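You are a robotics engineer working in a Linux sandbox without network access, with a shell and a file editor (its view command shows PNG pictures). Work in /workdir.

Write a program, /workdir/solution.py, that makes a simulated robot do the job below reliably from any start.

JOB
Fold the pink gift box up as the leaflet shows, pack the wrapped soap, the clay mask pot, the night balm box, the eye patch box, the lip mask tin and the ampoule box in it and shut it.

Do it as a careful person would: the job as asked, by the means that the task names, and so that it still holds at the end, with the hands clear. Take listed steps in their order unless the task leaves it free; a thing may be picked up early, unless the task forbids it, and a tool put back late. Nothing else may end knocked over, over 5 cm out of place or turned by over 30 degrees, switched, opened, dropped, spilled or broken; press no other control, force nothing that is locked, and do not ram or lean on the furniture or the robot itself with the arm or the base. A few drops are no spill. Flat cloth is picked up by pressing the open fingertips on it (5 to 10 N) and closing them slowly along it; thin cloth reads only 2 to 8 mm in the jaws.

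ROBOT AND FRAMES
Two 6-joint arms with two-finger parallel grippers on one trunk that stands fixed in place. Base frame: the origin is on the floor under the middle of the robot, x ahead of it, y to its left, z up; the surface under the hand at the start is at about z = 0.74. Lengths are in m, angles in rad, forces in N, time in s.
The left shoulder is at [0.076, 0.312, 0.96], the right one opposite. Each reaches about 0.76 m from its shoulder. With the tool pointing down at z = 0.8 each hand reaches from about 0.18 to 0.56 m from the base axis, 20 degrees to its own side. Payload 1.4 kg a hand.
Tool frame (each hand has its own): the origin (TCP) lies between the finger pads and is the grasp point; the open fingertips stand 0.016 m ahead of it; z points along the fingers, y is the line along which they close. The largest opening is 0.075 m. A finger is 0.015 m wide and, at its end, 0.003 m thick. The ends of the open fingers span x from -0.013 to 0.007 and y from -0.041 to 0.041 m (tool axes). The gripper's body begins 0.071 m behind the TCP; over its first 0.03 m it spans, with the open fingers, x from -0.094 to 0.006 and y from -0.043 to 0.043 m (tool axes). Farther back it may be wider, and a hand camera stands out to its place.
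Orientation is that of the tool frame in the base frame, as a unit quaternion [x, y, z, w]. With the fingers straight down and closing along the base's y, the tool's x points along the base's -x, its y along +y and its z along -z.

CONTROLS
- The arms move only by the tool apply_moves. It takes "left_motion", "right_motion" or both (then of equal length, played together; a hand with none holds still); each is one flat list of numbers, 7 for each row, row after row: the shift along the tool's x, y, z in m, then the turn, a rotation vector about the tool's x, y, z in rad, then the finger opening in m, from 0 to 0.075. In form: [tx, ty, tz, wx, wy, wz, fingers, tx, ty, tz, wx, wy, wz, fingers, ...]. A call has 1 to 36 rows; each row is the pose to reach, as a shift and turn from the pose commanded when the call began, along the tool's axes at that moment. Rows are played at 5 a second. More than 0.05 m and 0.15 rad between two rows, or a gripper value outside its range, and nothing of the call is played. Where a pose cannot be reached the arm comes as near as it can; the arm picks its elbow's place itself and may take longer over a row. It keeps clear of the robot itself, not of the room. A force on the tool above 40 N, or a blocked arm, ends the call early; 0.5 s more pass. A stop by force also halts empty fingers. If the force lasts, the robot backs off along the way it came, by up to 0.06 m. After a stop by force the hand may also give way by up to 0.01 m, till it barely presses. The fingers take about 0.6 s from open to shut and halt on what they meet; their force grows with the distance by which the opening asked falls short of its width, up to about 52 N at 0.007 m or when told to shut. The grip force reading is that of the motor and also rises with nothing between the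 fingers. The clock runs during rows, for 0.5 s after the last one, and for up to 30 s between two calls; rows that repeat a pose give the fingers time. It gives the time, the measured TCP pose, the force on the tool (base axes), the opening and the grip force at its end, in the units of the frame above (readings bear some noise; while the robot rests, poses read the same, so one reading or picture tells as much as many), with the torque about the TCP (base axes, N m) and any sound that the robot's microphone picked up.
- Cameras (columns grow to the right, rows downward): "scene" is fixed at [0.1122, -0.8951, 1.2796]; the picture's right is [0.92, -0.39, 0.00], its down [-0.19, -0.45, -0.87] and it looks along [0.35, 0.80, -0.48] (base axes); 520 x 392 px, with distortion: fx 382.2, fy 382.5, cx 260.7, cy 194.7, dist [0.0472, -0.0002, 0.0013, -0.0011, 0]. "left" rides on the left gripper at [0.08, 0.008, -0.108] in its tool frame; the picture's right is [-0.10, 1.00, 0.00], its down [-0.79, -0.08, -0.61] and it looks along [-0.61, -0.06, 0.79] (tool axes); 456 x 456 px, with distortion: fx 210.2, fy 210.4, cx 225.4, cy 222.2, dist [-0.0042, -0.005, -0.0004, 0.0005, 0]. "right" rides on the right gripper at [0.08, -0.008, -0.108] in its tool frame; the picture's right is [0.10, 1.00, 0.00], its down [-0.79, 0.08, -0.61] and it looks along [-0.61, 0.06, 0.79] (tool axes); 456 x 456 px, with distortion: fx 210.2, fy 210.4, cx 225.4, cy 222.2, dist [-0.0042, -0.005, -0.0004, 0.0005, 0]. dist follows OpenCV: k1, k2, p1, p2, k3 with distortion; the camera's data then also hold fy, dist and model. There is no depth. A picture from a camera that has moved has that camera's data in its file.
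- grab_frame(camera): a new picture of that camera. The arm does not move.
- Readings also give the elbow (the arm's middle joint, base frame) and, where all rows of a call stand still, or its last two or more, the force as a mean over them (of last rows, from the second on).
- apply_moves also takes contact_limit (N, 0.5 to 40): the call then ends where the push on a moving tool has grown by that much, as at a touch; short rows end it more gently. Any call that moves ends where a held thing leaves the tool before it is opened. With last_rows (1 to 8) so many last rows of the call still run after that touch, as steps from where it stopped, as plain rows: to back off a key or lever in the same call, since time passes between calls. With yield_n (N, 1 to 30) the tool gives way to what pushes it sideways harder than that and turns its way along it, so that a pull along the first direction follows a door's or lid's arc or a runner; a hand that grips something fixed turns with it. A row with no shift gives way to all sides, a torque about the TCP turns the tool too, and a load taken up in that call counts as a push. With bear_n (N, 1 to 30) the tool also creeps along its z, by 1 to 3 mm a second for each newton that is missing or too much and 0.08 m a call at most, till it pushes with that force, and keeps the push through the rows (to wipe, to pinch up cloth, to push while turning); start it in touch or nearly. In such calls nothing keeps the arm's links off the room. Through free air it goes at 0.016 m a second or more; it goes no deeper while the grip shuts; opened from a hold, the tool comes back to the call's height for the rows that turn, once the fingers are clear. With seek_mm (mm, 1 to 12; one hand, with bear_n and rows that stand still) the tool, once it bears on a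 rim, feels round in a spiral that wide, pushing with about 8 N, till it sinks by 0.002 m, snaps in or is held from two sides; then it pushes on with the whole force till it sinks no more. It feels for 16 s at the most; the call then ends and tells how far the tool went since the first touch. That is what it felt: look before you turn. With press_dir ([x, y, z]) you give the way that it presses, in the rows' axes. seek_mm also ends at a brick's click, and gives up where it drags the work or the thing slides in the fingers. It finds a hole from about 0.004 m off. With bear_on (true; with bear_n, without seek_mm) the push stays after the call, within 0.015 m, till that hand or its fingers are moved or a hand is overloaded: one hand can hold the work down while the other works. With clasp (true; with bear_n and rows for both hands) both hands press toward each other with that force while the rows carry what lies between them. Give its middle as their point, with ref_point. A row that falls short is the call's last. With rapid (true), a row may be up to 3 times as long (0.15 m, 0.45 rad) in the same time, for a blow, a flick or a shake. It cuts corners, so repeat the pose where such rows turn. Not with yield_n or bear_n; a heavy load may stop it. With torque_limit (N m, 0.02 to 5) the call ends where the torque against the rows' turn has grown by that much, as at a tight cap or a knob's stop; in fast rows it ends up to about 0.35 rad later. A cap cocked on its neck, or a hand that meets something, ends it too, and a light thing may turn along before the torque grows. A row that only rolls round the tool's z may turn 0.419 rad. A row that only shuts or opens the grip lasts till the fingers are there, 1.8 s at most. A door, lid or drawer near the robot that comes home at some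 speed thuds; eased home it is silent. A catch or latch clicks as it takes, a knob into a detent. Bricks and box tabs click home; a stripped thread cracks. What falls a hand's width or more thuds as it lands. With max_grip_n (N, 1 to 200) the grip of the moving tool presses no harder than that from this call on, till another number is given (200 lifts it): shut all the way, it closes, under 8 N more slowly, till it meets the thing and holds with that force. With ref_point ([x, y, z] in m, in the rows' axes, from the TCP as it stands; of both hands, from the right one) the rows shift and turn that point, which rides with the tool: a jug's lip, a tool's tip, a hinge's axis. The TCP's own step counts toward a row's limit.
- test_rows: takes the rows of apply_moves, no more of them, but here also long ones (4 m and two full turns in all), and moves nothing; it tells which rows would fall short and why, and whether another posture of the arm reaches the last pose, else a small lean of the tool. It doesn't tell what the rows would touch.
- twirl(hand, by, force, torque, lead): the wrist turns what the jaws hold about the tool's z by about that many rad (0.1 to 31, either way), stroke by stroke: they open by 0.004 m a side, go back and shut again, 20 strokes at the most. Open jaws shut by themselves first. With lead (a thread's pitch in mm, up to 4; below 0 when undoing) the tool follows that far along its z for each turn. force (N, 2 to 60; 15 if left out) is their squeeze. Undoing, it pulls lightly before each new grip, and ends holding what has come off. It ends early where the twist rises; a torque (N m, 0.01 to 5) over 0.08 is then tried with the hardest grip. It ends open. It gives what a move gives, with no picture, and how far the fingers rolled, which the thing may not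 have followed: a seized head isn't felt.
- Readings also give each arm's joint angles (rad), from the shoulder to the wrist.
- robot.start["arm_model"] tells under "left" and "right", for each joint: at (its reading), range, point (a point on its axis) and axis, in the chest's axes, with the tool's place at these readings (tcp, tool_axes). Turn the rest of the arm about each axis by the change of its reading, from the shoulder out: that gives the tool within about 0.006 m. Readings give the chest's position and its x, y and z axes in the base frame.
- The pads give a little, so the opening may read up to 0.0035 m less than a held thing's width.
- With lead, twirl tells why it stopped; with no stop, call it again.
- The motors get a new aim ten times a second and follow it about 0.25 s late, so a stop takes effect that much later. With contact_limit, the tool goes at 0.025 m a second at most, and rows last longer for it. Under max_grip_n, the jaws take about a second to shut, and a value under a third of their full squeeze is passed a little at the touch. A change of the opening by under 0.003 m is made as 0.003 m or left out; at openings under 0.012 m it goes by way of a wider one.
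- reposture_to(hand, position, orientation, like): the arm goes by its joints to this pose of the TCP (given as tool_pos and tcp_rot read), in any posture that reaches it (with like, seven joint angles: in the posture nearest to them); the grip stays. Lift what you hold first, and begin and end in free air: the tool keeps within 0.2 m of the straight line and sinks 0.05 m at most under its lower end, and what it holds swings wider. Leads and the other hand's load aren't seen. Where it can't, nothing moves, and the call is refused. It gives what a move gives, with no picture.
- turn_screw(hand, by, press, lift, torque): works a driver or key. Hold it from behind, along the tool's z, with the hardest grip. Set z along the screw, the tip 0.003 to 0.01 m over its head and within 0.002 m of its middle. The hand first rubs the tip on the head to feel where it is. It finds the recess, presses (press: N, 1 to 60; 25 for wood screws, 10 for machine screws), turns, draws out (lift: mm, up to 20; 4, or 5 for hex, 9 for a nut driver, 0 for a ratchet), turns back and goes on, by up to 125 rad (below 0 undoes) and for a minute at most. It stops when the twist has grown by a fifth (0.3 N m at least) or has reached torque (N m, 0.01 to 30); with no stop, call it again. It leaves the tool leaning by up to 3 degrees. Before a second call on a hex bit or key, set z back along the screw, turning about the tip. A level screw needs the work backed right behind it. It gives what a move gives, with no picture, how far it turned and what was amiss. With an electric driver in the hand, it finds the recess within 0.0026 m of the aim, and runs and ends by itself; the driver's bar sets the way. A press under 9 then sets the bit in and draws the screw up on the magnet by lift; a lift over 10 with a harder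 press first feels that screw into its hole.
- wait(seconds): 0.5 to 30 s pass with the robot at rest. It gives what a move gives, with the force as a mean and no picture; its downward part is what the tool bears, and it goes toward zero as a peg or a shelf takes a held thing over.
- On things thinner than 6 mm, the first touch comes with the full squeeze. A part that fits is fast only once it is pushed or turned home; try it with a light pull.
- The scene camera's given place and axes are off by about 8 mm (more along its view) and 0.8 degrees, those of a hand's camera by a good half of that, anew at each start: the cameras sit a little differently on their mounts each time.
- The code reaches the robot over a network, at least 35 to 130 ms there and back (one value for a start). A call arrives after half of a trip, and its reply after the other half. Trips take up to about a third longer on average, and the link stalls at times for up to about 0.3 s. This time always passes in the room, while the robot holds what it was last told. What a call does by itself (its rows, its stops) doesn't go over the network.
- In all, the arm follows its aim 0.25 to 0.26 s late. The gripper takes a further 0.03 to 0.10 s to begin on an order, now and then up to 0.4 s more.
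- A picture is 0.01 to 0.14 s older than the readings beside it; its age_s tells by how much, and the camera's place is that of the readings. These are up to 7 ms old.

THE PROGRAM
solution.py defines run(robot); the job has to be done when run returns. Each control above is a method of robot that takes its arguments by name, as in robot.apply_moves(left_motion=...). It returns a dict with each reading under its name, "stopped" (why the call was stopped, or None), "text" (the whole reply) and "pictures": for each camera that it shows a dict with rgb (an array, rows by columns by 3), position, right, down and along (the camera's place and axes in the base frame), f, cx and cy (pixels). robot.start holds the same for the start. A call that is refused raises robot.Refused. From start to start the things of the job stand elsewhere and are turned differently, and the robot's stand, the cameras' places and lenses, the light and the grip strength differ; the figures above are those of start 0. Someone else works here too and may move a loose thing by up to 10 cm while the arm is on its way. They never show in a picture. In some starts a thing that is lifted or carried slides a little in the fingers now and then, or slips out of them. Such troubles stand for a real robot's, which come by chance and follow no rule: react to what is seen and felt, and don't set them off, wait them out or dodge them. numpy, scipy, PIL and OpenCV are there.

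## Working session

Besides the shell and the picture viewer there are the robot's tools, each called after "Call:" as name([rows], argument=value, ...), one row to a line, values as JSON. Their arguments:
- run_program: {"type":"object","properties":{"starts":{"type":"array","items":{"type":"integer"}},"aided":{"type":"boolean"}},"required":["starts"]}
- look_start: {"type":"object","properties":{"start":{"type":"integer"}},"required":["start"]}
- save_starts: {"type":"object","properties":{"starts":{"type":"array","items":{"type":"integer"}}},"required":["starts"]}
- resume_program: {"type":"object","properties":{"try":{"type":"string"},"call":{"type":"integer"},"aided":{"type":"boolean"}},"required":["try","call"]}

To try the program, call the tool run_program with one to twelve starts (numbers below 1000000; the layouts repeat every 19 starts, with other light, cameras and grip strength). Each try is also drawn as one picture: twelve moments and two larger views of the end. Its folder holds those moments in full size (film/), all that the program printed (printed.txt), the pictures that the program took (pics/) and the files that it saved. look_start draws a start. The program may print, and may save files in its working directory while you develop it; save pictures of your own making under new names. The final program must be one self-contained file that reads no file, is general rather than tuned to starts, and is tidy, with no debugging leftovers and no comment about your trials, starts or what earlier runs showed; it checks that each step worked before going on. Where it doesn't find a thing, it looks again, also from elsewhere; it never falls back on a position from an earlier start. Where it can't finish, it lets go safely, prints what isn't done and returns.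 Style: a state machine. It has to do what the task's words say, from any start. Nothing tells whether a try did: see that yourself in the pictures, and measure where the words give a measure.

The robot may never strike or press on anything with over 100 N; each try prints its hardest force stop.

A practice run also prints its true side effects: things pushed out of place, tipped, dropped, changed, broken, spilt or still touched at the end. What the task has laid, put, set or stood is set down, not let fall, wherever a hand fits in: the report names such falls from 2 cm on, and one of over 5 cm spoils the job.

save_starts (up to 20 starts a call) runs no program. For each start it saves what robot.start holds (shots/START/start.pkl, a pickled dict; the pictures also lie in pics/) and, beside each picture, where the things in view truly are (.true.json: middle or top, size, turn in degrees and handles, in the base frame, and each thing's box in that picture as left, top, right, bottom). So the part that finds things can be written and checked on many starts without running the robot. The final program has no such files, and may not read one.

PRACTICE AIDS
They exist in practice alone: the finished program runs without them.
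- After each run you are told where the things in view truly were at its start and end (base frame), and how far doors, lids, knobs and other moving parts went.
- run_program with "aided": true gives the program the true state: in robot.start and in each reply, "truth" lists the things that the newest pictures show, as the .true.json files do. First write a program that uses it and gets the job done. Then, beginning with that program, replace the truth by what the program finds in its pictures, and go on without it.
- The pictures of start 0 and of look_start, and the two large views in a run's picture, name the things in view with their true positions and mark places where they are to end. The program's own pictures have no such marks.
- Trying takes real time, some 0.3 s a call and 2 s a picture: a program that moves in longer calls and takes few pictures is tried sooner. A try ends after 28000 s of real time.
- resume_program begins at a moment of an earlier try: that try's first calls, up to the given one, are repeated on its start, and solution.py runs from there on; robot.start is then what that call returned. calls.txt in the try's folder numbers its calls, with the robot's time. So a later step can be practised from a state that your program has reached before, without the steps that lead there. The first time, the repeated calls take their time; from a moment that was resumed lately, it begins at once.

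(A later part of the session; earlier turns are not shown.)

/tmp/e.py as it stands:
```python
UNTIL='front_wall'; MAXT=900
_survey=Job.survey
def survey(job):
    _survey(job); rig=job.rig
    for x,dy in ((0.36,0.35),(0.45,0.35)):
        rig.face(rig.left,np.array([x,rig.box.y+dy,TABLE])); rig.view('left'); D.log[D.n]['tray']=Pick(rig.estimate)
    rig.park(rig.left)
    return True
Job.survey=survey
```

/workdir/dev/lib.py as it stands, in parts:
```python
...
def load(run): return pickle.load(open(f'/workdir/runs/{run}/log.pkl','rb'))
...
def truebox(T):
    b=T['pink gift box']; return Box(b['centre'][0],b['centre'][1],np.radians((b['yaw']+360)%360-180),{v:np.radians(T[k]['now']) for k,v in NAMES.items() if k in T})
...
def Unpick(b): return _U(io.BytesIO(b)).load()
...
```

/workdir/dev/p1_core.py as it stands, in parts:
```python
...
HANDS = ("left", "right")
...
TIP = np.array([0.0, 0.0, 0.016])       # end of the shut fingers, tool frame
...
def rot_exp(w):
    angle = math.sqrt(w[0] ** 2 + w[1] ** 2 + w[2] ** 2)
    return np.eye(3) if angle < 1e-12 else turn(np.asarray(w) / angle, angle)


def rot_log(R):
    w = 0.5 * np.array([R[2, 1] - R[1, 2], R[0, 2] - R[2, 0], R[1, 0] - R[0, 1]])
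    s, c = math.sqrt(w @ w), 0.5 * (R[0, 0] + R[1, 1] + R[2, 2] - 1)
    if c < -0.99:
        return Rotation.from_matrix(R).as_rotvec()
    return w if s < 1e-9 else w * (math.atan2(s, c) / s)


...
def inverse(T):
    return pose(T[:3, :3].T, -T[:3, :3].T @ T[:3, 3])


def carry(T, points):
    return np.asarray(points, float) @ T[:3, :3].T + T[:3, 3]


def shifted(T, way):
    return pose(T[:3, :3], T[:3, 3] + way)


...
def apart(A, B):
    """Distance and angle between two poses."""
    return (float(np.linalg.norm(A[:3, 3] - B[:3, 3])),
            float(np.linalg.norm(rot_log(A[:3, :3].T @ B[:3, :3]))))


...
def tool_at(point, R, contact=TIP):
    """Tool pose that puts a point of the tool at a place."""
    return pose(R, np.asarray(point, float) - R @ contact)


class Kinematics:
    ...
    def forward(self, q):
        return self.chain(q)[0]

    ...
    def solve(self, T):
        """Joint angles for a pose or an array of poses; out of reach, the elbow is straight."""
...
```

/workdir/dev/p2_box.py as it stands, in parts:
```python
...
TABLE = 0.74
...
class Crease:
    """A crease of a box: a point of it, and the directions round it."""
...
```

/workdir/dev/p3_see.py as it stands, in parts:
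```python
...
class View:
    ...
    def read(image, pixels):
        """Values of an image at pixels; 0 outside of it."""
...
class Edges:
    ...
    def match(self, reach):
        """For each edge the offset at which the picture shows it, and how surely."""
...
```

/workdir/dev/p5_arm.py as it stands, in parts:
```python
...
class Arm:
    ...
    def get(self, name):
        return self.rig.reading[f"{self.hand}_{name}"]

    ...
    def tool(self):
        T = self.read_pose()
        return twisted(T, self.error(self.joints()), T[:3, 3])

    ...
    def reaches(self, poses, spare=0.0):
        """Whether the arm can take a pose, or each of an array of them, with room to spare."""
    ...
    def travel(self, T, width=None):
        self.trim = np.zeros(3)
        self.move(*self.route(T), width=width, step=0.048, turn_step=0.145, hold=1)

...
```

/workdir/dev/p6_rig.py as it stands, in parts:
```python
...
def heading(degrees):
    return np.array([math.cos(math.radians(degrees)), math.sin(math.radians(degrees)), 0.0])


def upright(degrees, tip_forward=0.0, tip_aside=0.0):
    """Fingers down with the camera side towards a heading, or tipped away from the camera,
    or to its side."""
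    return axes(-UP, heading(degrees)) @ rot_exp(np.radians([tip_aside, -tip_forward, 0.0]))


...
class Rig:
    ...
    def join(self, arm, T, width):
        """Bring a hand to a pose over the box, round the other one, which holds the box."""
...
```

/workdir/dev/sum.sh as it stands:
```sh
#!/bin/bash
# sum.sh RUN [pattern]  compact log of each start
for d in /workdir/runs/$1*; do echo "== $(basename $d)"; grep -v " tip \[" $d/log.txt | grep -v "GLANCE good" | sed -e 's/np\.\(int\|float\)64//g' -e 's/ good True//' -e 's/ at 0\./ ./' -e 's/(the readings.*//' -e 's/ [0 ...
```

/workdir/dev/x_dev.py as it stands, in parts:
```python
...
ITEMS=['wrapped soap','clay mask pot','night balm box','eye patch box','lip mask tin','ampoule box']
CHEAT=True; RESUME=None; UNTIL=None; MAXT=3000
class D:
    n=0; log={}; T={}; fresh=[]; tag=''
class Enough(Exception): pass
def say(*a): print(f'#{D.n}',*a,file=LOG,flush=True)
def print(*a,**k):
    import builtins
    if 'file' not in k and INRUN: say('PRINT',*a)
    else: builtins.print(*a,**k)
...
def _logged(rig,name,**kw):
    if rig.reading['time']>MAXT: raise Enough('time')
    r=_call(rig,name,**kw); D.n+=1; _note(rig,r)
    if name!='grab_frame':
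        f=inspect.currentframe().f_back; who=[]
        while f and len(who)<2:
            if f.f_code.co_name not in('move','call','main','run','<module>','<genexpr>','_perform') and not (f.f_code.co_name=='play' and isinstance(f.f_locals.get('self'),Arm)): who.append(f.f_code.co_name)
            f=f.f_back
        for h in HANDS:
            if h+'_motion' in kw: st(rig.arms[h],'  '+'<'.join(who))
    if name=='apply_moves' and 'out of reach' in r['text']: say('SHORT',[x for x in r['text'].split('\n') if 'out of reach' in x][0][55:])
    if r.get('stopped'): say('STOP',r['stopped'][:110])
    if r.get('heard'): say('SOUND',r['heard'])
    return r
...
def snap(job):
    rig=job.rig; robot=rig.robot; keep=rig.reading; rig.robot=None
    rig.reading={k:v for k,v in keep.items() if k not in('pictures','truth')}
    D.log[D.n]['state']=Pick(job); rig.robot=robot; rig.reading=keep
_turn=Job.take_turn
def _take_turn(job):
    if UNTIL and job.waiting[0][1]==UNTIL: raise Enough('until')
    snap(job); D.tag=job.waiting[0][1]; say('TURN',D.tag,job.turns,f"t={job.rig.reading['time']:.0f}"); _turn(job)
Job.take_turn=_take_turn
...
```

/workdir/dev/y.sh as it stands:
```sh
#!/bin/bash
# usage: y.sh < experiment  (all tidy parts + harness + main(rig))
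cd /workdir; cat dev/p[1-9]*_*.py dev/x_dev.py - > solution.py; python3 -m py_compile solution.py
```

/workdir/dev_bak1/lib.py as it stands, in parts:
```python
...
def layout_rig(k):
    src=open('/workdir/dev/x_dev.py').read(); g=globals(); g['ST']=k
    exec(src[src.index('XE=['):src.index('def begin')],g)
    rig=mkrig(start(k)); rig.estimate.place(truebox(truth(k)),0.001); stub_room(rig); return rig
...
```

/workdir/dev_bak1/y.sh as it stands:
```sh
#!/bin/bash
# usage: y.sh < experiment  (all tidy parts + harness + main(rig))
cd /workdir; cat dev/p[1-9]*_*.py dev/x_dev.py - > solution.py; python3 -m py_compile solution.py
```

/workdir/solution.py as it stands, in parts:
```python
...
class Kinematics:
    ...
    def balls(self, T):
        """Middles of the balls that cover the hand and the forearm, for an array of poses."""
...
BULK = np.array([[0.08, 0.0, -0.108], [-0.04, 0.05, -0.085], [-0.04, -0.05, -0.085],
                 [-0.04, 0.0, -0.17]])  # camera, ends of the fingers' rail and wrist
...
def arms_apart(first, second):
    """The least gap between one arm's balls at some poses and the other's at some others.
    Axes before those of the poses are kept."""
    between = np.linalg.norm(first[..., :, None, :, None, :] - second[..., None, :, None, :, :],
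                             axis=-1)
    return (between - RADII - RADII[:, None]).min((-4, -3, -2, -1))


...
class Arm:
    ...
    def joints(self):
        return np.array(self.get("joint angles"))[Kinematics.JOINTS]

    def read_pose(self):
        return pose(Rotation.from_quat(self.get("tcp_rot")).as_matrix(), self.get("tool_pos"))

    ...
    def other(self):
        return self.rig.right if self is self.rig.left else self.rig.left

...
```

```bash
cd /workdir; cat > /tmp/a.py <<'E'
exec(open('/workdir/dev/lib.py').read())
import re
for run,lim in (('070_start1',200),('070_start8',160),('070_start0',120),('070_start7',250),('070_start3',150)):
    L=load(run); txt=open(f'/workdir/runs/{run}/log.txt').read().split('\n')
    rig=None; print(run)
    for ln in txt:
        m=re.match(r'#(\d+) +(.*)',ln)
        if not m: continue
        n=int(m[1])
        if n>lim: break
        if m[2].startswith('STROKE Claw'): name=m[2].split("'")[1]; kind=m[2]
        if m[2].startswith('GLANCE'):
            k=min(j for j in L if j>n and 'state' in L[j]); rig=Unpick(L[k]['state']).rig; print(kind)
        if m[2].startswith('bite<play') and 'w 7' not in m[2]:
            o=[]
            for j in (n-1,n):
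                rig.reading=L[j]['last']; T=rig.right.tool(); b=truebox(L[j]['T']); c=Crease(b,name)
                y=T[:3,1]*np.sign(T[:3,1]@c.out); w=rig.right.get('gripper_width')
                tip=carry(T,TIP); gap=(tip-c.point)@c.out+w/2-c.length
                o.append(f"roll {np.degrees(np.arcsin(y[2])):5.1f} gap {gap*1000:5.1f} z {(tip[2]-TABLE)*1000:4.1f} Fz {rig.right.get('force')[2]:.0f} w {w*1000:.1f} g {rig.right.get('grip_force'):.0f}")
            print('  ',n,' | '.join(o))
E
python3 /tmp/a.py
```

```text
070_start1
STROKE Claw ['near'] (-1, np.int64(-8), 34, 1.0)
   32 roll  -0.2 gap  11.2 z -1.4 Fz 23 w 74.5 g 0 | roll  -0.0 gap   4.0 z -1.4 Fz 23 w 63.7 g 14
STROKE Claw ['near'] (-1, np.int64(-8), 34, 1.0)
STROKE Claw ['far'] (-1, np.int64(8), 42, 1.15)
   84 roll  -2.0 gap   7.1 z -4.0 Fz 24 w 74.2 g 0 | roll  -2.1 gap  -5.0 z -4.6 Fz 22 w 62.4 g 6
   87 roll  -2.5 gap   7.6 z -5.7 Fz 26 w 74.5 g 0 | roll  -2.3 gap  -2.7 z -5.1 Fz 21 w 62.1 g 5
   90 roll  -3.5 gap   9.9 z -4.2 Fz 24 w 74.5 g 0 | roll  -2.7 gap   5.8 z -5.6 Fz 20 w 62.6 g 4
   93 roll  -2.3 gap  18.9 z -4.1 Fz 21 w 74.5 g 0 | roll  -2.4 gap   7.5 z -3.9 Fz 19 w 61.3 g 4
STROKE Claw ['far'] (-1, np.int64(8), 42, 1.15)
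   112 roll  -2.1 gap   5.7 z -4.0 Fz 22 w 74.8 g 0 | roll  -2.0 gap  -5.0 z -4.3 Fz 20 w 62.1 g 7
   115 roll  -2.5 gap   6.8 z -6.3 Fz 26 w 74.5 g 0 | roll  -2.3 gap  -4.3 z -5.4 Fz 22 w 61.3 g 4
   118 roll  -3.7 gap   9.5 z -5.4 Fz 25 w 74.5 g 0 | roll  -2.6 gap   5.1 z -5.6 Fz 22 w 62.4 g 2
   121 roll  -2.6 gap  11.8 z -4.0 Fz 19 w 74.8 g 0 | roll  -2.4 gap   0.6 z -4.5 Fz 19 w 61.3 g 3
STROKE Claw ['far'] (-1, np.int64(8), 42, 1.15)
   140 roll  -2.2 gap   6.3 z -4.0 Fz 21 w 74.8 g 0 | roll  -2.0 gap  -4.1 z -4.3 Fz 20 w 62.1 g 7
   143 roll  -2.6 gap   7.1 z -6.2 Fz 27 w 74.5 g 0 | roll  -2.4 gap  -1.3 z -5.9 Fz 21 w 62.1 g 5
   146 roll  -3.6 gap  11.8 z -5.6 Fz 25 w 74.5 g 0 | roll  -2.6 gap   8.1 z -5.9 Fz 20 w 62.1 g 0
   149 roll  -2.7 gap  17.2 z -4.4 Fz 21 w 74.8 g 0 | roll  -2.2 gap   7.0 z -4.4 Fz 20 w 62.1 g 4
STROKE Claw ['far'] (-1, np.int64(8), 42, 1.15)
   169 roll  -2.0 gap   5.4 z -4.3 Fz 22 w 74.8 g 0 | roll  -2.0 gap  -5.3 z -5.1 Fz 22 w 62.6 g 8
   172 roll  -2.6 gap   5.8 z -6.6 Fz 27 w 74.2 g 0 | roll  -2.3 gap  -2.4 z -5.3 Fz 22 w 61.8 g 2
   175 roll  -1.8 gap   8.1 z -6.1 Fz 23 w 74.5 g 0 | roll  -1.9 gap  -0.9 z -4.8 Fz 22 w 62.1 g 5
   178 roll  -2.3 gap  10.7 z -4.8 Fz 22 w 74.8 g 0 | roll  -2.3 gap  -1.3 z -4.9 Fz 23 w 61.0 g 3
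STROKE Claw ['far'] (-1, np.int64(8), 42, 1.15)
070_start8
STROKE Claw ['near'] (-1, np.int64(-8), 34, 1.0)
   20 roll  -0.5 gap   8.7 z -1.9 Fz 24 w 74.9 g 0 | roll  -0.3 gap   0.2 z -1.2 Fz 22 w 63.3 g 15
STROKE Claw ['near'] (-1, np.int64(-8), 34, 1.0)
   38 roll  -0.0 gap   8.8 z -0.9 Fz 23 w 74.2 g 0 | roll  -0.7 gap   0.3 z -1.0 Fz 21 w 63.0 g 12
STROKE Claw ['near'] (-1, np.int64(-8), 34, 1.0)
STROKE Claw ['far'] (-1, np.int64(8), 42, 1.15)
   92 roll  -2.0 gap   6.3 z -3.8 Fz 23 w 74.2 g 0 | roll  -1.7 gap  -1.1 z -4.2 Fz 20 w 63.7 g 12
STROKE Claw ['far'] (-1, np.int64(8), 42, 1.15)
   112 roll  -2.0 gap   9.5 z -4.5 Fz 26 w 74.5 g 0 | roll  -1.8 gap  -1.0 z -4.0 Fz 20 w 62.3 g 6
   115 roll  -2.4 gap  10.6 z -6.0 Fz 26 w 74.5 g 0 | roll  -2.1 gap  -0.4 z -5.6 Fz 21 w 61.9 g 4
   118 roll  -3.3 gap  15.2 z -4.0 Fz 25 w 74.5 g 0 | roll  -2.3 gap  11.8 z -4.0 Fz 20 w 61.2 g 2
   121 roll  -2.9 gap  17.4 z -3.1 Fz 19 w 74.5 g 0 | roll  -1.8 gap  10.8 z -3.8 Fz 18 w 61.9 g 4
STROKE Claw ['far'] (-1, np.int64(8), 42, 1.15)
   140 roll  -1.8 gap   8.2 z -4.5 Fz 24 w 74.5 g 0 | roll  -1.7 gap  -1.4 z -4.1 Fz 20 w 62.6 g 7
   143 roll  -2.3 gap   9.7 z -6.2 Fz 25 w 74.5 g 0 | roll  -2.1 gap  -0.7 z -5.8 Fz 21 w 61.6 g 6
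   146 roll  -2.9 gap  12.7 z -5.5 Fz 24 w 74.2 g 0 | roll  -2.2 gap   8.0 z -5.0 Fz 21 w 61.2 g 1
   149 roll  -2.3 gap  14.8 z -3.9 Fz 20 w 74.5 g 0 | roll  -1.9 gap   4.5 z -4.5 Fz 19 w 62.3 g 5
STROKE Claw ['far'] (-1, np.int64(8), 42, 1.15)
070_start0
STROKE Claw ['near'] (1, np.int64(8), 42, 1.15)
   17 roll   0.2 gap  13.7 z  0.0 Fz 20 w 74.9 g 0 | roll  -0.2 gap   5.0 z -0.6 Fz 22 w 63.7 g 14
STROKE Claw ['near'] (1, np.int64(-8), 42, 1.15)
   34 roll   0.7 gap  12.6 z  0.5 Fz 23 w 74.6 g 0 | roll   0.1 gap   4.6 z  0.1 Fz 23 w 63.4 g 14
STROKE Claw ['near'] (1, np.int64(-8), 42, 1.15)
STROKE Claw ['far'] (-1, np.int64(-8), 42, 1.15)
   87 roll  -2.5 gap   2.8 z -4.4 Fz 26 w 74.6 g 0 | roll  -2.2 gap  -5.8 z -3.9 Fz 22 w 63.4 g 10
STROKE Claw ['far'] (-1, np.int64(8), 42, 1.15)
   107 roll   0.1 gap   2.9 z -4.3 Fz 27 w 74.9 g 0 | roll  -0.3 gap  -4.9 z -2.8 Fz 23 w 63.2 g 13
070_start7
STROKE Claw ['near'] (-1, np.int64(8), 42, 1.15)
   32 roll   0.4 gap  11.8 z -0.5 Fz 23 w 74.5 g 0 | roll  -0.2 gap   3.8 z -0.8 Fz 19 w 63.2 g 11
STROKE Claw ['near'] (-1, np.int64(8), 42, 1.15)
   51 roll   0.5 gap  12.2 z -0.7 Fz 24 w 74.6 g 0 | roll  -0.2 gap   4.0 z -0.7 Fz 18 w 63.7 g 13
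STROKE Claw ['near'] (-1, np.int64(8), 42, 1.15)
STROKE Claw ['far'] (1, np.int64(-8), 42, 1.15)
   104 roll  -2.0 gap   4.5 z -2.0 Fz 22 w 74.6 g 0 | roll  -2.2 gap  -4.7 z -2.3 Fz 21 w 63.7 g 15
STROKE Claw ['far'] (1, np.int64(8), 42, 1.15)
   122 roll  -2.0 gap   4.8 z -3.9 Fz 22 w 74.6 g 0 | roll  -2.0 gap  -5.7 z -3.7 Fz 22 w 62.6 g 5
   125 roll  -2.5 gap   6.2 z -3.5 Fz 25 w 74.3 g 0 | roll  -2.4 gap  -4.2 z -4.3 Fz 22 w 61.9 g 4
   128 roll  -1.9 gap   8.3 z -4.4 Fz 23 w 74.5 g 0 | roll  -2.0 gap  -0.9 z -3.7 Fz 22 w 63.2 g 6
   131 roll  -2.2 gap  10.6 z -2.9 Fz 22 w 74.6 g 0 | roll  -2.2 gap  -0.8 z -3.5 Fz 21 w 62.6 g 4
STROKE Claw ['far'] (1, np.int64(-8), 42, 1.15)
   150 roll  -2.1 gap   6.3 z -2.8 Fz 22 w 74.3 g 0 | roll  -2.1 gap  -4.4 z -3.0 Fz 23 w 62.0 g 5
   153 roll  -2.5 gap   5.7 z -4.0 Fz 24 w 74.6 g 0 | roll  -2.4 gap  -3.4 z -4.1 Fz 22 w 62.5 g 5
   156 roll  -1.7 gap   7.9 z -4.1 Fz 23 w 74.2 g 0 | roll  -2.2 gap  -2.0 z -3.2 Fz 23 w 62.0 g 3
   159 roll  -2.8 gap   2.3 z -2.5 Fz 23 w 74.6 g 0 | roll  -2.4 gap  -5.1 z -2.9 Fz 22 w 61.9 g 4
STROKE Claw ['far'] (1, np.int64(8), 42, 1.15)
   178 roll  -2.1 gap   4.8 z -3.5 Fz 22 w 74.5 g 0 | roll  -2.0 gap  -5.2 z -3.4 Fz 21 w 62.4 g 3
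   181 roll  -2.7 gap   5.1 z -5.1 Fz 26 w 74.5 g 0 | roll  -2.4 gap  -5.5 z -4.7 Fz 22 w 61.4 g 4
   184 roll  -3.8 gap   6.5 z -2.7 Fz 24 w 74.6 g 0 | roll  -2.9 gap   4.5 z -2.9 Fz 20 w 61.2 g 0
   187 roll  -3.0 gap   5.0 z -2.3 Fz 19 w 74.6 g 0 | roll  -2.3 gap  -2.6 z -3.2 Fz 20 w 61.4 g 3
STROKE Claw ['far'] (1, np.int64(8), 42, 1.15)
   206 roll  -1.9 gap   4.5 z -3.8 Fz 22 w 74.6 g 0 | roll  -2.2 gap  -6.1 z -3.9 Fz 22 w 62.2 g 5
   209 roll  -2.5 gap   5.0 z -5.1 Fz 26 w 74.6 g 0 | roll  -2.3 gap  -6.2 z -5.0 Fz 22 w 62.0 g 5
   212 roll  -3.6 gap   6.5 z -4.2 Fz 24 w 74.5 g 0 | roll  -2.8 gap   3.5 z -4.2 Fz 21 w 61.4 g 3
   215 roll  -2.7 gap   6.9 z -3.2 Fz 22 w 74.6 g 0 | roll  -2.3 gap  -2.7 z -3.3 Fz 19 w 61.3 g 4
STROKE Claw ['far'] (1, np.int64(8), 42, 1.15)
   243 roll  -2.1 gap   4.6 z -3.1 Fz 24 w 74.6 g 0 | roll  -1.9 gap  -4.9 z -3.1 Fz 22 w 63.4 g 4
   246 roll  -2.5 gap   6.3 z -3.9 Fz 26 w 74.6 g 0 | roll  -2.2 gap  -3.1 z -3.4 Fz 21 w 62.4 g 4
   249 roll  -3.5 gap   9.5 z -2.6 Fz 24 w 74.6 g 0 | roll  -2.6 gap   4.1 z -3.8 Fz 20 w 60.8 g 2
070_start3
STROKE Claw ['near'] (1, np.int64(8), 42, 1.15)
   16 roll   0.2 gap   4.8 z  4.4 Fz 16 w 74.9 g 0 | roll   0.5 gap   2.5 z  4.3 Fz 23 w 67.6 g 15
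STROKE Claw ['near'] (1, np.int64(-8), 42, 1.15)
   31 roll   0.1 gap   6.3 z  4.0 Fz 21 w 74.5 g 0 | roll   0.2 gap   2.1 z  3.9 Fz 25 w 64.2 g 15
STROKE Claw ['near'] (1, np.int64(8), 42, 1.15)
   46 roll   0.7 gap   8.9 z  4.2 Fz 18 w 74.9 g 0 | roll   0.6 gap   2.7 z  3.9 Fz 23 w 63.8 g 16
STROKE Claw ['near'] (1, np.int64(-8), 42, 1.15)
   61 roll   0.0 gap   7.0 z  4.0 Fz 22 w 74.9 g 0 | roll   0.3 gap   2.2 z  4.0 Fz 24 w 63.8 g 16
STROKE Claw ['near'] (1, np.int64(8), 42, 1.15)
   76 roll   0.4 gap   8.7 z  4.4 Fz 18 w 74.5 g 0 | roll   0.5 gap   2.6 z  4.1 Fz 21 w 63.5 g 14
STROKE Claw ['near'] (1, np.int64(-8), 42, 1.15)
   91 roll   3.5 gap  10.9 z  5.5 Fz 24 w 74.5 g 0 | roll   3.6 gap   4.8 z  5.7 Fz 21 w 62.3 g 10
STROKE Claw ['near'] (1, np.int64(8), 42, 1.15)
   107 roll   3.1 gap   8.1 z  5.3 Fz 21 w 74.5 g 0 | roll   4.0 gap   5.0 z  5.0 Fz 22 w 62.3 g 11
STROKE Claw ['near'] (1, np.int64(8), 42, 1.15)
STROKE Claw ['far'] (1, np.int64(8), 42, 1.15)
   150 roll  -2.3 gap  -1.5 z -1.0 Fz 27 w 74.5 g 0 | roll  -1.6 gap  -7.0 z -0.8 Fz 21 w 63.8 g 14
```

```bash
cd /workdir; dev/sum.sh 070_start3 | head -24 | cut -c1-120; for r in 070_start3:16,20 070_start3:46,50 070_start3:91,95 070_start3:150,154 070_start1:32,36 070_start0:17,20 070_start0:34,38 070_start7:104,108; do n=${r#*:}; echo $r; awk -v a=${n%,*} -v b=${n#*,} '{k=substr($1,2)+0} k>=a&&k<=b&&/ tip /' runs/${r%:*}/log.txt | sed -e 's/n[fb]e=-[0-9]*//g' | cut -c1-130; done
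```

```text
== 070_start3
[#0 surve0 t=0] #0 LOOK 0.72 .386 -0.288 19 err [ 3.5  8.3 -0.6] 
#3 LOOK BAD True 0.64 .394 -0.290 19 err [11.5  6.3 -1. ] 
[#8 sides0 t=11] #8 STROKE Claw ['near'] (1, (8), 42, 1.15)
[#20 sides1 t=23] #23 LOOK 0.68 .380 -0.298 20 err [-0.7 -1.1 -0.5] 
#23 STROKE Claw ['near'] (1, (-8), 42, 1.15)
[#35 sides2 t=43] #38 LOOK 0.68 .376 -0.298 20 err [-4.1 -0.2 -0.2] 
#38 STROKE Claw ['near'] (1, (8), 42, 1.15)
[#50 sides3 t=61] #53 LOOK 0.68 .378 -0.299 20 err [ 0.1 -0.5 -0.3] near 2/3
#53 STROKE Claw ['near'] (1, (-8), 42, 1.15)
[#65 sides4 t=76] #68 LOOK 0.68 .372 -0.300 20 err [-3.9 -0.6 -0. ] 
#68 STROKE Claw ['near'] (1, (8), 42, 1.15)
[#81 sides5 t=95] #84 LOOK 0.65 .375 -0.301 20 err [-2.5 -1.6 -0.2] near 9/13
#84 STROKE Claw ['near'] (1, (-8), 42, 1.15)
[#95 sides6 t=110] #98 LOOK 0.62 .376 -0.299 20 err [-4.3 -0.5 -0.3] near 11/15
#98 STROKE Claw ['near'] (1, (8), 42, 1.15)
[#112 sides7 t=129] #115 LOOK 0.65 .381 -0.300 20 err [-2.5 -1.5  0.5] near 12/16
#115 STROKE Scoop ['near'] (1, 15, 0)
#129 STOP stopped in row 26 (right hand): the force on the tool passed its limit at 52 N 
#129 PRINT raise the sides: the right hand was stopped: stopped in row 26 (right hand): the force on the tool passed its
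[#137 sides8 t=172] #140 LOOK BAD True 0.60 .417 -0.295 15 err [ 0.9 -0.3  0.2] near 92/90 nfe 1/-17 nbe -1/-17
#140 STROKE Claw ['far'] (1, (8), 42, 1.15)
[#155 sides9 t=197] #158 LOOK BAD True 0.49 .421 -0.277 16 err [ 4.3 15.8 -0.4] near 91/90 far 16/13 fw 3/0? nfe -17/-17
#158 STROKE Scoop ['far'] (1, 7, 15)
070_start3:16,20
#16   bite<play r tip [ 272 -333    4] err [ 3 16  9] w 67.6 g 15 F [-1 -2 23] [382 -294 0 y20 t0] near=1
#17   press<play r tip [ 275 -331    6] err [ 8 21  8] w 54.0 g 0 F [ 2  0 20] [381 -295 0 y20 t0] 
#18   press<play r tip [ 277 -329   12] err [-10  16  12] w 50.5 g 0 F [ 3 -2 24] [380 -295 0 y20 t0] 
#19   press<play r tip [ 267 -333   18] err [-2  7  7] w 74.1 g 0 F [ 3 -2 16] [380 -295 0 y20 t0] 
#20   play<perform r tip [ 262 -335   83] err [-2 -1 -1] w 74.5 g 0 F [ 3 -1  0] [380 -295 0 y20 t0] 
070_start3:46,50
#46   bite<play r tip [ 265 -334    4] err [ 3 17  8] w 63.8 g 16 F [ 0 -4 23] [378 -296 0 y20 t0] near=1
#47   press<play r tip [ 267 -334    6] err [ 6 19  8] w 52.4 g 0 F [ 2  0 20] [377 -296 0 y20 t0] near=3
#48   press<play r tip [ 271 -333   11] err [-8 15 12] w 49.0 g 0 F [ 2 -1 20] [377 -297 0 y20 t0] near=3
#49   press<play r tip [ 259 -337   18] err [-4  6  7] w 74.9 g 0 F [-1  0 13] [377 -297 0 y20 t0] near=3
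#50   play<perform r tip [ 255 -340   83] err [-1 -2 -1] w 74.9 g 0 F [ 3  0 -1] [377 -297 0 y20 t0] near=3
070_start3:91,95
#91   bite<play r tip [ 265 -347    6] err [15  8  4] w 62.3 g 10 F [ 1  0 21] [376 -298 0 y20 t0] near=14
#92   press<play r tip [ 267 -347    8] err [10  7  4] w 61.9 g 8 F [ 0  0 22] [376 -298 0 y20 t0] near=20
#93   press<play r tip [ 269 -346   14] err [-9  2  7] w 51.7 g 0 F [ 0 -2 12] [380 -297 0 y20 t0] near=26
#94   press<play r tip [ 257 -351   18] err [-4  0  4] w 74.1 g 0 F [ 4  1 18] [380 -297 0 y20 t0] near=15
#95   play<perform r tip [ 252 -354   82] err [-2 -1 -1] w 74.5 g 0 F [4 1 0] [380 -297 0 y20 t0] near=15
070_start3:150,154
#150   bite<play r tip [ 525 -264   -1] err [ 15 -17  18] w 63.8 g 14 F [ 2  1 21] [419 -292 0 y15 t0] 
#151   press<play r tip [ 526 -263    2] err [ 18 -17  22] w 60.8 g 14 F [ 3  1 26] [419 -292 0 y15 t0] far=8
#152   press<play r tip [ 523 -264    9] err [ 30 -15  26] w 58.5 g 9 F [ 1  0 22] [419 -292 0 y15 t0] far=23
#153   press<play r tip [ 520 -262   15] err [42 -7 34] w 48.6 g 0 F [ 1  0 15] [417 -292 0 y16 t0] far=13
#154   press<play r tip [ 534 -258   24] err [19 -3 18] w 74.1 g 0 F [-3 -2 11] [417 -292 0 y16 t0] far=13
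070_start1:32,36
#32   bite<play r tip [ 345 -133   -1] err [15 -2  8] w 63.7 g 14 F [-4  0 23] [465 -143 0 y-2 t0] 
#33   press<play r tip [ 343 -134    2] err [14 -3  9] w 60.2 g 12 F [-1  1 21] [465 -143 0 y-2 t0] near=8
#34   press<play r tip [ 344 -134    8] err [-3 -3 12] w 55.6 g 9 F [ 0  2 23] [466 -143 0 y-2 t0] near=22
#35   press<play r tip [ 348 -134   14] err [-16  -3  21] w 50.0 g 0 F [-2  0 17] [467 -143 0 y-2 t0] near=12
#36   press<play r tip [ 336 -133   22] err [-8  0 10] w 74.5 g 0 F [ 6  2 14] [467 -143 0 y-2 t0] near=12
070_start0:17,20
#17   bite<play r tip [ 301 -210   -1] err [11 20  9] w 63.7 g 14 F [-3  0 22] [422 -202 0 y4 t0] 
#18   press<play r tip [ 298 -211    2] err [ 9 22 11] w 62.9 g 5 F [-1  0 25] [422 -202 0 y4 t0] near=8
#19   press<play r tip [ 305 -211    8] err [ 2 20 13] w 50.2 g 0 F [ 4  2 20] [421 -202 0 y4 t0] near=4
#20   press<play r tip [ 296 -211   14] err [ 2 10  8] w 74.9 g 0 F [ 4  0 13] [421 -202 0 y4 t0] near=4
070_start0:34,38
#34   bite<play r tip [ 300 -218    0] err [11 11  5] w 63.4 g 14 F [-2 -1 23] [420 -203 0 y4 t0] near=4
#35   press<play r tip [ 297 -220    4] err [ 9 10  6] w 60.1 g 10 F [-2  0 22] [420 -203 0 y4 t0] near=12
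#36   press<play r tip [ 301 -220   10] err [-3  9  9] w 57.5 g 8 F [ 1  2 21] [420 -203 0 y4 t0] near=26
#37   press<play r tip [ 304 -220   15] err [-19   7  18] w 50.2 g 2 F [ 5  2 17] [424 -203 0 y4 t0] near=34
#38   press<play r tip [ 293 -220   23] err [-9  3  9] w 74.6 g 0 F [ 3  1 12] [424 -203 0 y4 t0] near=15
070_start7:104,108
#104   bite<play r tip [ 525 -282   -2] err [10 -9 15] w 63.7 g 15 F [ 1  1 21] [418 -313 0 y12 t0] 
#105   press<play r tip [ 524 -282    0] err [11 -9 15] w 63.6 g 6 F [ 1  1 23] [418 -313 0 y12 t0] far=8
#106   press<play r tip [ 518 -283    6] err [25 -7 18] w 50.9 g 0 F [-2  0 23] [419 -313 0 y12 t0] far=4
#107   press<play r tip [ 531 -281   12] err [14 -3 12] w 74.6 g 0 F [-4  0 10] [419 -313 0 y12 t0] far=4
#108   play<perform r tip [ 547 -279   81] err [13  2  1] w 74.9 g 0 F [-6 -1  1] [418 -313 0 y12 t0] far=4
```

```bash
cd /workdir; cat > /tmp/a.py <<'E'
exec(open('/workdir/dev/lib.py').read())
for run,n,h in (('070_start0',185,'left'),('070_start0',187,'left'),('070_start3',223,'left'),('070_start7',482,'left')):
    L=load(run); k=min(j for j in L if j>n and 'state' in L[j]); rig=Unpick(L[k]['state']).rig
    rig.reading=L[n]['last']; a=rig.arms[h]; T=a.read_pose()
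    print(run,n,'z',T[:3,2],'x',T[:3,0],'q',a.joints(),'elbow',a.get('elbow')); print(a.kin.balls([T])[0].T); print((T[:3,:3]@BULK.T+T[:3,3:]))
    print('gap',arms_apart(a.kin.balls([T]),a.other.kin.balls([a.other.read_pose()])))
print(L[482]['last']['text'][:900])
E
python3 /tmp/a.py; grep -l test_rows runs/*/solution.py | head -3; ls runs/070_start0
```

```text
070_start0 185 z [ 0.48  -0.391 -0.785] x [-0.876 -0.163 -0.454] q [ 0.892  0.627  2.211 -0.354  1.698  0.911] elbow [0.17, 0.164, 1.174]
[[ 0.194  0.223  0.252  0.28   0.322  0.32   0.317  0.312  0.216]
 [ 0.133  0.098  0.062  0.027 -0.025 -0.011 -0.066  0.001 -0.017]
 [ 1.109  1.033  0.958  0.899  0.939  0.75   0.775  0.847  0.798]]
[[ 0.199  0.318  0.313  0.275]
 [-0.016  0.04  -0.051  0.028]
 [ 0.797  0.813  0.855  0.9  ]]
gap 0.08132967285229509
070_start0 187 z [ 0.481 -0.417 -0.771] x [-0.875 -0.173 -0.452] q [ 0.895  0.627  2.21  -0.377  1.684  0.922] elbow [0.1689, 0.1642, 1.1738]
[[ 0.194  0.222  0.251  0.28   0.321  0.321  0.317  0.312  0.217]
 [ 0.133  0.097  0.061  0.025 -0.026 -0.018 -0.072 -0.003 -0.022]
 [ 1.109  1.034  0.958  0.901  0.942  0.753  0.78   0.85   0.8  ]]
[[ 0.2    0.319  0.313  0.275]
 [-0.021  0.035 -0.054  0.026]
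 [ 0.8    0.814  0.859  0.902]]
gap 0.07902297170060801
070_start3 223 z [ 0.417 -0.526 -0.742] x [-0.885 -0.048 -0.463] q [ 1.025  0.798  1.852 -0.241  1.655  0.901] elbow [0.168, 0.1212, 1.145]
[[ 0.195  0.225  0.256  0.282  0.314  0.316  0.304  0.309  0.213]
 [ 0.078  0.028 -0.023 -0.065 -0.119 -0.121 -0.172 -0.1   -0.105]
 [ 1.088  1.023  0.957  0.902  0.947  0.757  0.786  0.853  0.802]]
[[ 0.196  0.322  0.301  0.276]
 [-0.102 -0.066 -0.15  -0.063]
 [ 0.801  0.816  0.864  0.903]]
gap 0.058102088017366105
070_start7 482 z [ 0.639 -0.051 -0.768] x [-0.477  0.757 -0.447] q [1.243 0.99  1.021 0.81  2.199 0.258] elbow [0.1381, 0.0719, 1.1048]
[[ 0.162  0.19   0.217  0.225  0.25   0.321  0.285  0.267  0.215]
 [ 0.002 -0.08  -0.162 -0.184 -0.256 -0.142 -0.182 -0.187 -0.105]
 [ 1.09   1.072  1.055  0.985  1.     0.865  0.837  0.934  0.885]]
[[ 0.203  0.305  0.245  0.221]
 [-0.093 -0.152 -0.218 -0.181]
 [ 0.884  0.943  0.897  0.986]]
gap 0.04855474900507272
time: 613.1
left_tool_pos: [0.3103, -0.159, 0.8372]
left_tcp_rot: [0.4, 0.851, 0.12, 0.319]
left_force: [0.0, -1.9, -2.0]
left_ft_torque: [0.0, -0.01, -0.01]
left_gripper_width: 0.0
left_grip_force: 39.0
left_joint angles: [1.243, 0.99, 0.0, 1.021, 0.81, 2.199, 0.258]
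left_elbow: [0.1381, 0.0719, 1.1048]
left hand out of reach, approached as far as the arm can: row 1 (row 1: the arm would meet the other arm; short by 0.011 m and 0.0 rad)
right_tool_pos: [0.4456, -0.2311, 0.8435]
right_tcp_rot: [-0.035, 0.998, -0.019, -0.052]
right_force: [-0.9, -0.6, -1.4]
right_ft_torque: [0.02, 0.01, 0.02]
right_gripper_width: 0.025
right_grip_force: 0.0
right_joint angles: [0.175, 0.836, 0.0, 1.211, 1.203, 1.595, 0.106]
right_elbow: [0.2729, -0.2619, 1.137]
left joints allow a turn about the tool's z of: [0.0, -1.745]
chest position: [0.0001, 0.0, 0.9598]
chest axes: [[1.0, 0.0, 0.0], [0.0, 1.0, 0.0],
runs/021_start19/solution.py
runs/024_start0/solution.py
runs/024_start14/solution.py
calls.txt
film
film.png
log.pkl
log.txt
pics
printed.txt
solution.py
```

View /workdir/runs/070_start0/film/11_413s.png

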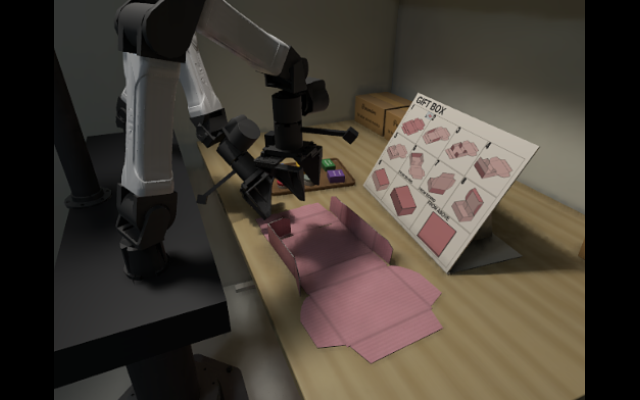

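```bash
cd /workdir; grep -n -B3 -A12 "test_rows" runs/024_start0/solution.py | head -50 | cut -c1-200; head -c 900 runs/024_start0/printed.txt
```

```text
721-                    rows=[]
722-                    for x in np.arange(0.42,0.1,-0.01):
723-                        Dd=inverse(arm.aim)@tool_at([x,y,0.745],lean(0,tilt,roll)); rows+=[*Dd[:3,3],*rot_log(Dd[:3,:3]),0.075]
724:                    r=rig.call('test_rows',right_motion=[float(a) for a in rows]); say('T',y,roll,tilt,r['text'][:260].replace('\n',' '))
725-        arm.travel(tool_at([0.27,-0.45 if h=='right' else 0.45,0.95],lean(0,0)))
```

```bash
cd /workdir; grep -h " T " runs/024_start0/log.txt runs/024_start0/printed.txt | head -4 | cut -c1-420; python3 - <<'E'
s=open('/workdir/dev/x_dev.py').read()
s=s.replace("    snap(job); D.tag=job.waiting[0][1]; say('TURN',D.tag,job.turns,f\"t={job.rig.reading['time']:.0f}\"); _turn(job)",
"    snap(job); D.tag=job.waiting[0][1]; say('TURN',D.tag,job.turns,f\"t={job.rig.reading['time']:.0f}\"); before=D.prints; _turn(job)\n    D.fails=D.fails+1 if D.prints>before else 0\n    if D.fails>=MAXFAIL: raise Enough('troubles')")
s=s.replace("n=0; log={}; T={}; fresh=[]; tag=''","n=0; log={}; T={}; fresh=[]; tag=''; prints=0; fails=0").replace("say('PRINT',*a)","say('PRINT',*a); D.prints+=1").replace("MAXT=3000","MAXT=3000; MAXFAIL=4")
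s=s.replace("    if name!='grab_frame':","    if name not in('grab_frame','test_rows'):")
open('/workdir/dev/x_dev.py','w').write(s)
E
cat > /tmp/e.py <<'E'
def main(job):
    rig=job.rig; rng=np.random.default_rng(1); out=[]
    for a in rig.arms.values(): a.travel(a.berth)
    def sample(a,xr,yr):
        while True:
            R=rot_exp(np.radians(rng.uniform(0,50))*heading(rng.uniform(0,360)))@upright(rng.uniform(0,360))
            T=tool_at([rng.uniform(*xr),rng.uniform(*yr),TABLE+rng.uniform(-0.02,0.13)],R)
            q=a.kin.solve(T); lo,hi=a.kin.range.T
            if np.minimum(q-lo,hi-q).min()>0.1 and 0.55<q[2]<2.8 and apart(a.kin.forward(q),T)[0]<0.002: return T
    def rows(a,path):
        f=[]
        for T in path: Dd=inverse(a.aim)@T; f+=[*Dd[:3,3],*rot_log(Dd[:3,:3]),0.04]
        return [float(x) for x in f]
    def jr(a,A,B,n):
        s,e=a.kin.solve([A,B]); return [a.kin.forward(s+t*(e-s)) for t in np.linspace(0,1,n+1)[1:]]
    t0=time.time()
    for k in range(500):
        a=rig.arms[HANDS[k%2]]
        while True:
            T=sample(a,(0.18,0.38),(-0.25,0.4) if k%2==0 else (-0.55,0.1))
            bulk=T[:3,:3]@BULK.T+T[:3,3:]; m=np.where(bulk[2]<TABLE+0.2,bulk[0],1).min()
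            if 0.13<m<0.22: break
        hi=shifted(T,[0.04,0,0.12]); path=jr(a,a.aim,hi,10)+jr(a,hi,T,4)
        try: r=rig.robot.test_rows(**{a.hand+'_motion':rows(a,path)})
        except Exception as e: r={'text':'REFUSED '+str(e)}
        out.append(('body',a.hand,np.array(path),r['text']))
    for k in range(700):
        while True:
            A=sample(rig.left,(0.25,0.55),(-0.3,0.1)); B=sample(rig.right,(0.25,0.55),(-0.3,0.1))
            g=arms_apart(rig.left.kin.balls([A]),rig.right.kin.balls([B]))
            if -0.035<g<0.05 and rig.left.reaches(A,0.015) and rig.right.reaches(B,0.015): break
        pa,pb=jr(rig.left,rig.left.aim,A,14),jr(rig.right,rig.right.aim,B,14)
        try: r=rig.robot.test_rows(left_motion=rows(rig.left,pa),right_motion=rows(rig.right,pb))
        except Exception as e: r={'text':'REFUSED '+str(e)}
        out.append(('arms',np.array(pa),np.array(pb),r['text']))
    say(time.time()-t0,{k:str(v)[:200] for k,v in r.items()})
    pickle.dump((out,{h:a.aim for h,a in rig.arms.items()}),open('probe.pkl','wb'))
E
dev/y.sh < /tmp/e.py
```

```text
#60 T -0.4 0 0 right hand would fall short: row 26, 27, 28, 29, 30, 31, 32 (row 26: the arm would meet the robot's body; short by 0.006 m and 0.0 rad; no clear posture reaches the last pose from here)
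#61 T -0.4 0 25 right hand would fall short: row 12, 13, 14, 15, 16, 17, 18, 19, 20, 21, 22, 23, 24, 25, 26, 27, 28, 29, 30, 31, 32 (row 12: the arm would meet the robot's body; short by 0.006 m and 0.0 rad; no clear posture reaches the last pose from here)
#62 T -0.4 0 45 right hand would fall short: row 11, 12, 13, 14, 15, 16, 17, 18, 19, 20, 21, 22, 23, 24, 25, 26, 27, 28, 29, 30, 31, 32 (row 11: the arm would meet the robot's body; short by 0.011 m and 0.0 rad; no clear posture reaches the last pose from here)
#63 T -0.4 90 0 right hand would fall short: row 21, 22, 23, 24, 25, 26, 27, 28, 29, 30, 31, 32 (row 21: the arm would meet the robot's body; short by 0.007 m and 0.0 rad; no clear posture reaches the last pose from here)
```

Call:
run_program(starts=[0])

```text
start 0: the program ran to its end; ended at 158 s after 1202 calls; force stops 0; side effects: none; picture: runs/071_start0/film.png
truly, at the start (base frame, m): pink gift box middle [0.423, -0.202, 0.741], turned -176.0 degrees; wrapped soap middle [0.517, 0.177, 0.755], turned -103.0 degrees; pink gift box inside top [0.423, -0.203, 0.742], turned -176.0 degrees; clay mask pot middle [0.505, 0.088, 0.755], turned -86.0 degrees; night balm box middle [0.585, 0.077, 0.755], turned -104.0 degrees; eye patch box middle [0.438, 0.188, 0.754], turned -94.0 degrees; lip mask tin middle [0.426, 0.099, 0.753], turned -107.0 degrees; ampoule box middle [0.597, 0.166, 0.753], turned -95.0 degrees; pink gift box right front ear middle [0.294, -0.11, 0.741], turned to -0.0 degrees (shut 90.0, open 0.0); pink gift box inner wall middle [0.411, -0.045, 0.741], turned to -0.0 degrees (shut 90.0, open 0.0); pink gift box wall top middle [0.414, -0.073, 0.741], turned to -0.0 degrees (shut 90.0, open 0.0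); pink gift box front wall middle [0.416, -0.101, 0.741], turned to -0.0 degrees (shut 90.0, open 0.0); pink gift box right side middle [0.301, -0.211, 0.741], turned to 0.0 degrees (shut 90.0, open 0.0); pink gift box right back ear middle [0.309, -0.31, 0.741], turned to 0.0 degrees (shut 90.0, open 0.0); pink gift box left front ear middle [0.537, -0.092, 0.741], turned to -0.0 degrees (shut 90.0, open 0.0); pink gift box back wall middle [0.43, -0.302, 0.741], turned to -0.0 degrees (shut 90.0, open 0.0)
truly, at the end (base frame, m): pink gift box middle [0.423, -0.202, 0.741], turned -176.0 degrees; wrapped soap middle [0.517, 0.177, 0.755], turned -103.0 degrees; pink gift box inside top [0.423, -0.203, 0.742], turned -176.0 degrees; clay mask pot middle [0.505, 0.088, 0.755], turned -86.0 degrees; night balm box middle [0.585, 0.077, 0.755], turned -104.0 degrees; eye patch box middle [0.438, 0.188, 0.754], turned -94.0 degrees; lip mask tin middle [0.426, 0.099, 0.753], turned -107.0 degrees; ampoule box middle [0.597, 0.166, 0.753], turned -95.0 degrees; pink gift box right lid wing middle [0.325, -0.411, 0.741], turned to 0.0 degrees (shut 90.0, open 0.0); pink gift box right back ear middle [0.309, -0.31, 0.741], turned to 0.0 degrees (shut 90.0, open 0.0); pink gift box right side middle [0.301, -0.211, 0.741], turned to 0.0 degrees (shut 90.0, open 0.0); pink gift box lid middle [0.437, -0.399, 0.741], turned to 0.0 degrees (shut 90.0, open 0.0); pink gift box back wall middle [0.43, -0.302, 0.741], turned to -0.0 degrees (shut 90.0, open 0.0); pink gift box lid flap middle [0.444, -0.492, 0.741], turned to 0.0 degrees (shut 90.0, open 0.0); pink gift box right front ear middle [0.294, -0.11, 0.741], turned to -0.0 degrees (shut 90.0, open 0.0); pink gift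 box left lid wing middle [0.55, -0.395, 0.741], turned to 0.0 degrees (shut 90.0, open 0.0)
truly, parts that move: pink gift box right front ear turns from 90 (shut) to 0 (open) degrees: -0 at the start, -0 to -0 on the way, -0 at the end; pink gift box inner wall turns from 90 (shut) to 0 (open) degrees: -0 at the start, -0 to -0 on the way, -0 at the end; pink gift box wall top turns from 90 (shut) to 0 (open) degrees: -0 at the start, -0 to -0 on the way, -0 at the end; pink gift box front wall turns from 90 (shut) to 0 (open) degrees: -0 at the start, -0 to -0 on the way, -0 at the end; pink gift box right side turns from 90 (shut) to 0 (open) degrees: 0 at the start, 0 to 0 on the way, 0 at the end; pink gift box right back ear turns from 90 (shut) to 0 (open) degrees: 0 at the start, 0 to 0 on the way, 0 at the end; pink gift box left front ear turns from 90 (shut) to 0 (open) degrees: -0 at the start, -0 to -0 on the way, -0 at the end; pink gift box back wall turns from 90 (shut) to 0 (open) degrees: -0 at the start, -0 to -0 on the way, -0 at the end
```

```bash
cd /workdir/runs/071*; tail -3 log.txt | cut -c1-600; python3 - <<'E'
import pickle,collections,re
out,aim=pickle.load(open('probe.pkl','rb'))
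for o in out[:3]+out[-3:]: print(o[0],o[3][:500].replace('\n',' | '))
print(collections.Counter((o[0],tuple(re.findall(r'row \d+: ([a-z\' ]+)',o[3])[:1])) for o in out))
E
```

```text
#2   travel<_run_code r tip [ 259 -381  201] err [-1 -1  1] w 74.9 g 0 F [4 0 1] 
#2 220.43065905570984 {'stopped': 'None', 'text': 'left hand would fall short: row 14 (row 14: the arm would meet the other arm; short by 0.04 m and 0.122 rad; another posture of the arm reaches the last pose)\nright hand would fall short: row 14 (row ', 'left hand would fall short': 'row 14 (row 14: the arm would meet the other arm; short by 0.04 m and 0.122 rad; another posture of the arm reaches the last pose)', 'right hand would fall short': 'row 14 (row 14: the arm would meet the other arm; short by 0.025 m and 0.052 rad; another posture of the arm reaches the last pose)', 'pictures': '{}
#2 FIN t=4 
body every row is in reach
body every row is in reach
body left hand would fall short: row 14 (row 14: the arm would meet the robot's body; short by 0.014 m and 0.0 rad; no clear posture reaches the last pose from here; it does with the tool turned by [0.384, 0.157, -0.314] rad about the base axes)
arms every row is in reach
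arms left hand would fall short: row 12, 13 (row 12: the arm would meet the other arm; short by 0.011 m and 0.017 rad; another posture of the arm reaches the last pose) | right hand would fall short: row 12, 13 (row 12: the arm would meet the other arm; short by 0.005 m and 0.0 rad; another posture of the arm reaches the last pose)
arms left hand would fall short: row 14 (row 14: the arm would meet the other arm; short by 0.04 m and 0.122 rad; another posture of the arm reaches the last pose) | right hand would fall short: row 14 (row 14: the arm would meet the other arm; short by 0.025 m and 0.052 rad; another posture of the arm reaches the last pose)
Counter({('arms', ()): 440, ('body', ()): 285, ('arms', ('the arm would meet the other arm',)): 257, ('body', ("the arm would meet the robot's body",)): 160, ('body', ('joint ',)): 55, ('arms', ("the arm would meet the robot's body",)): 3})
```

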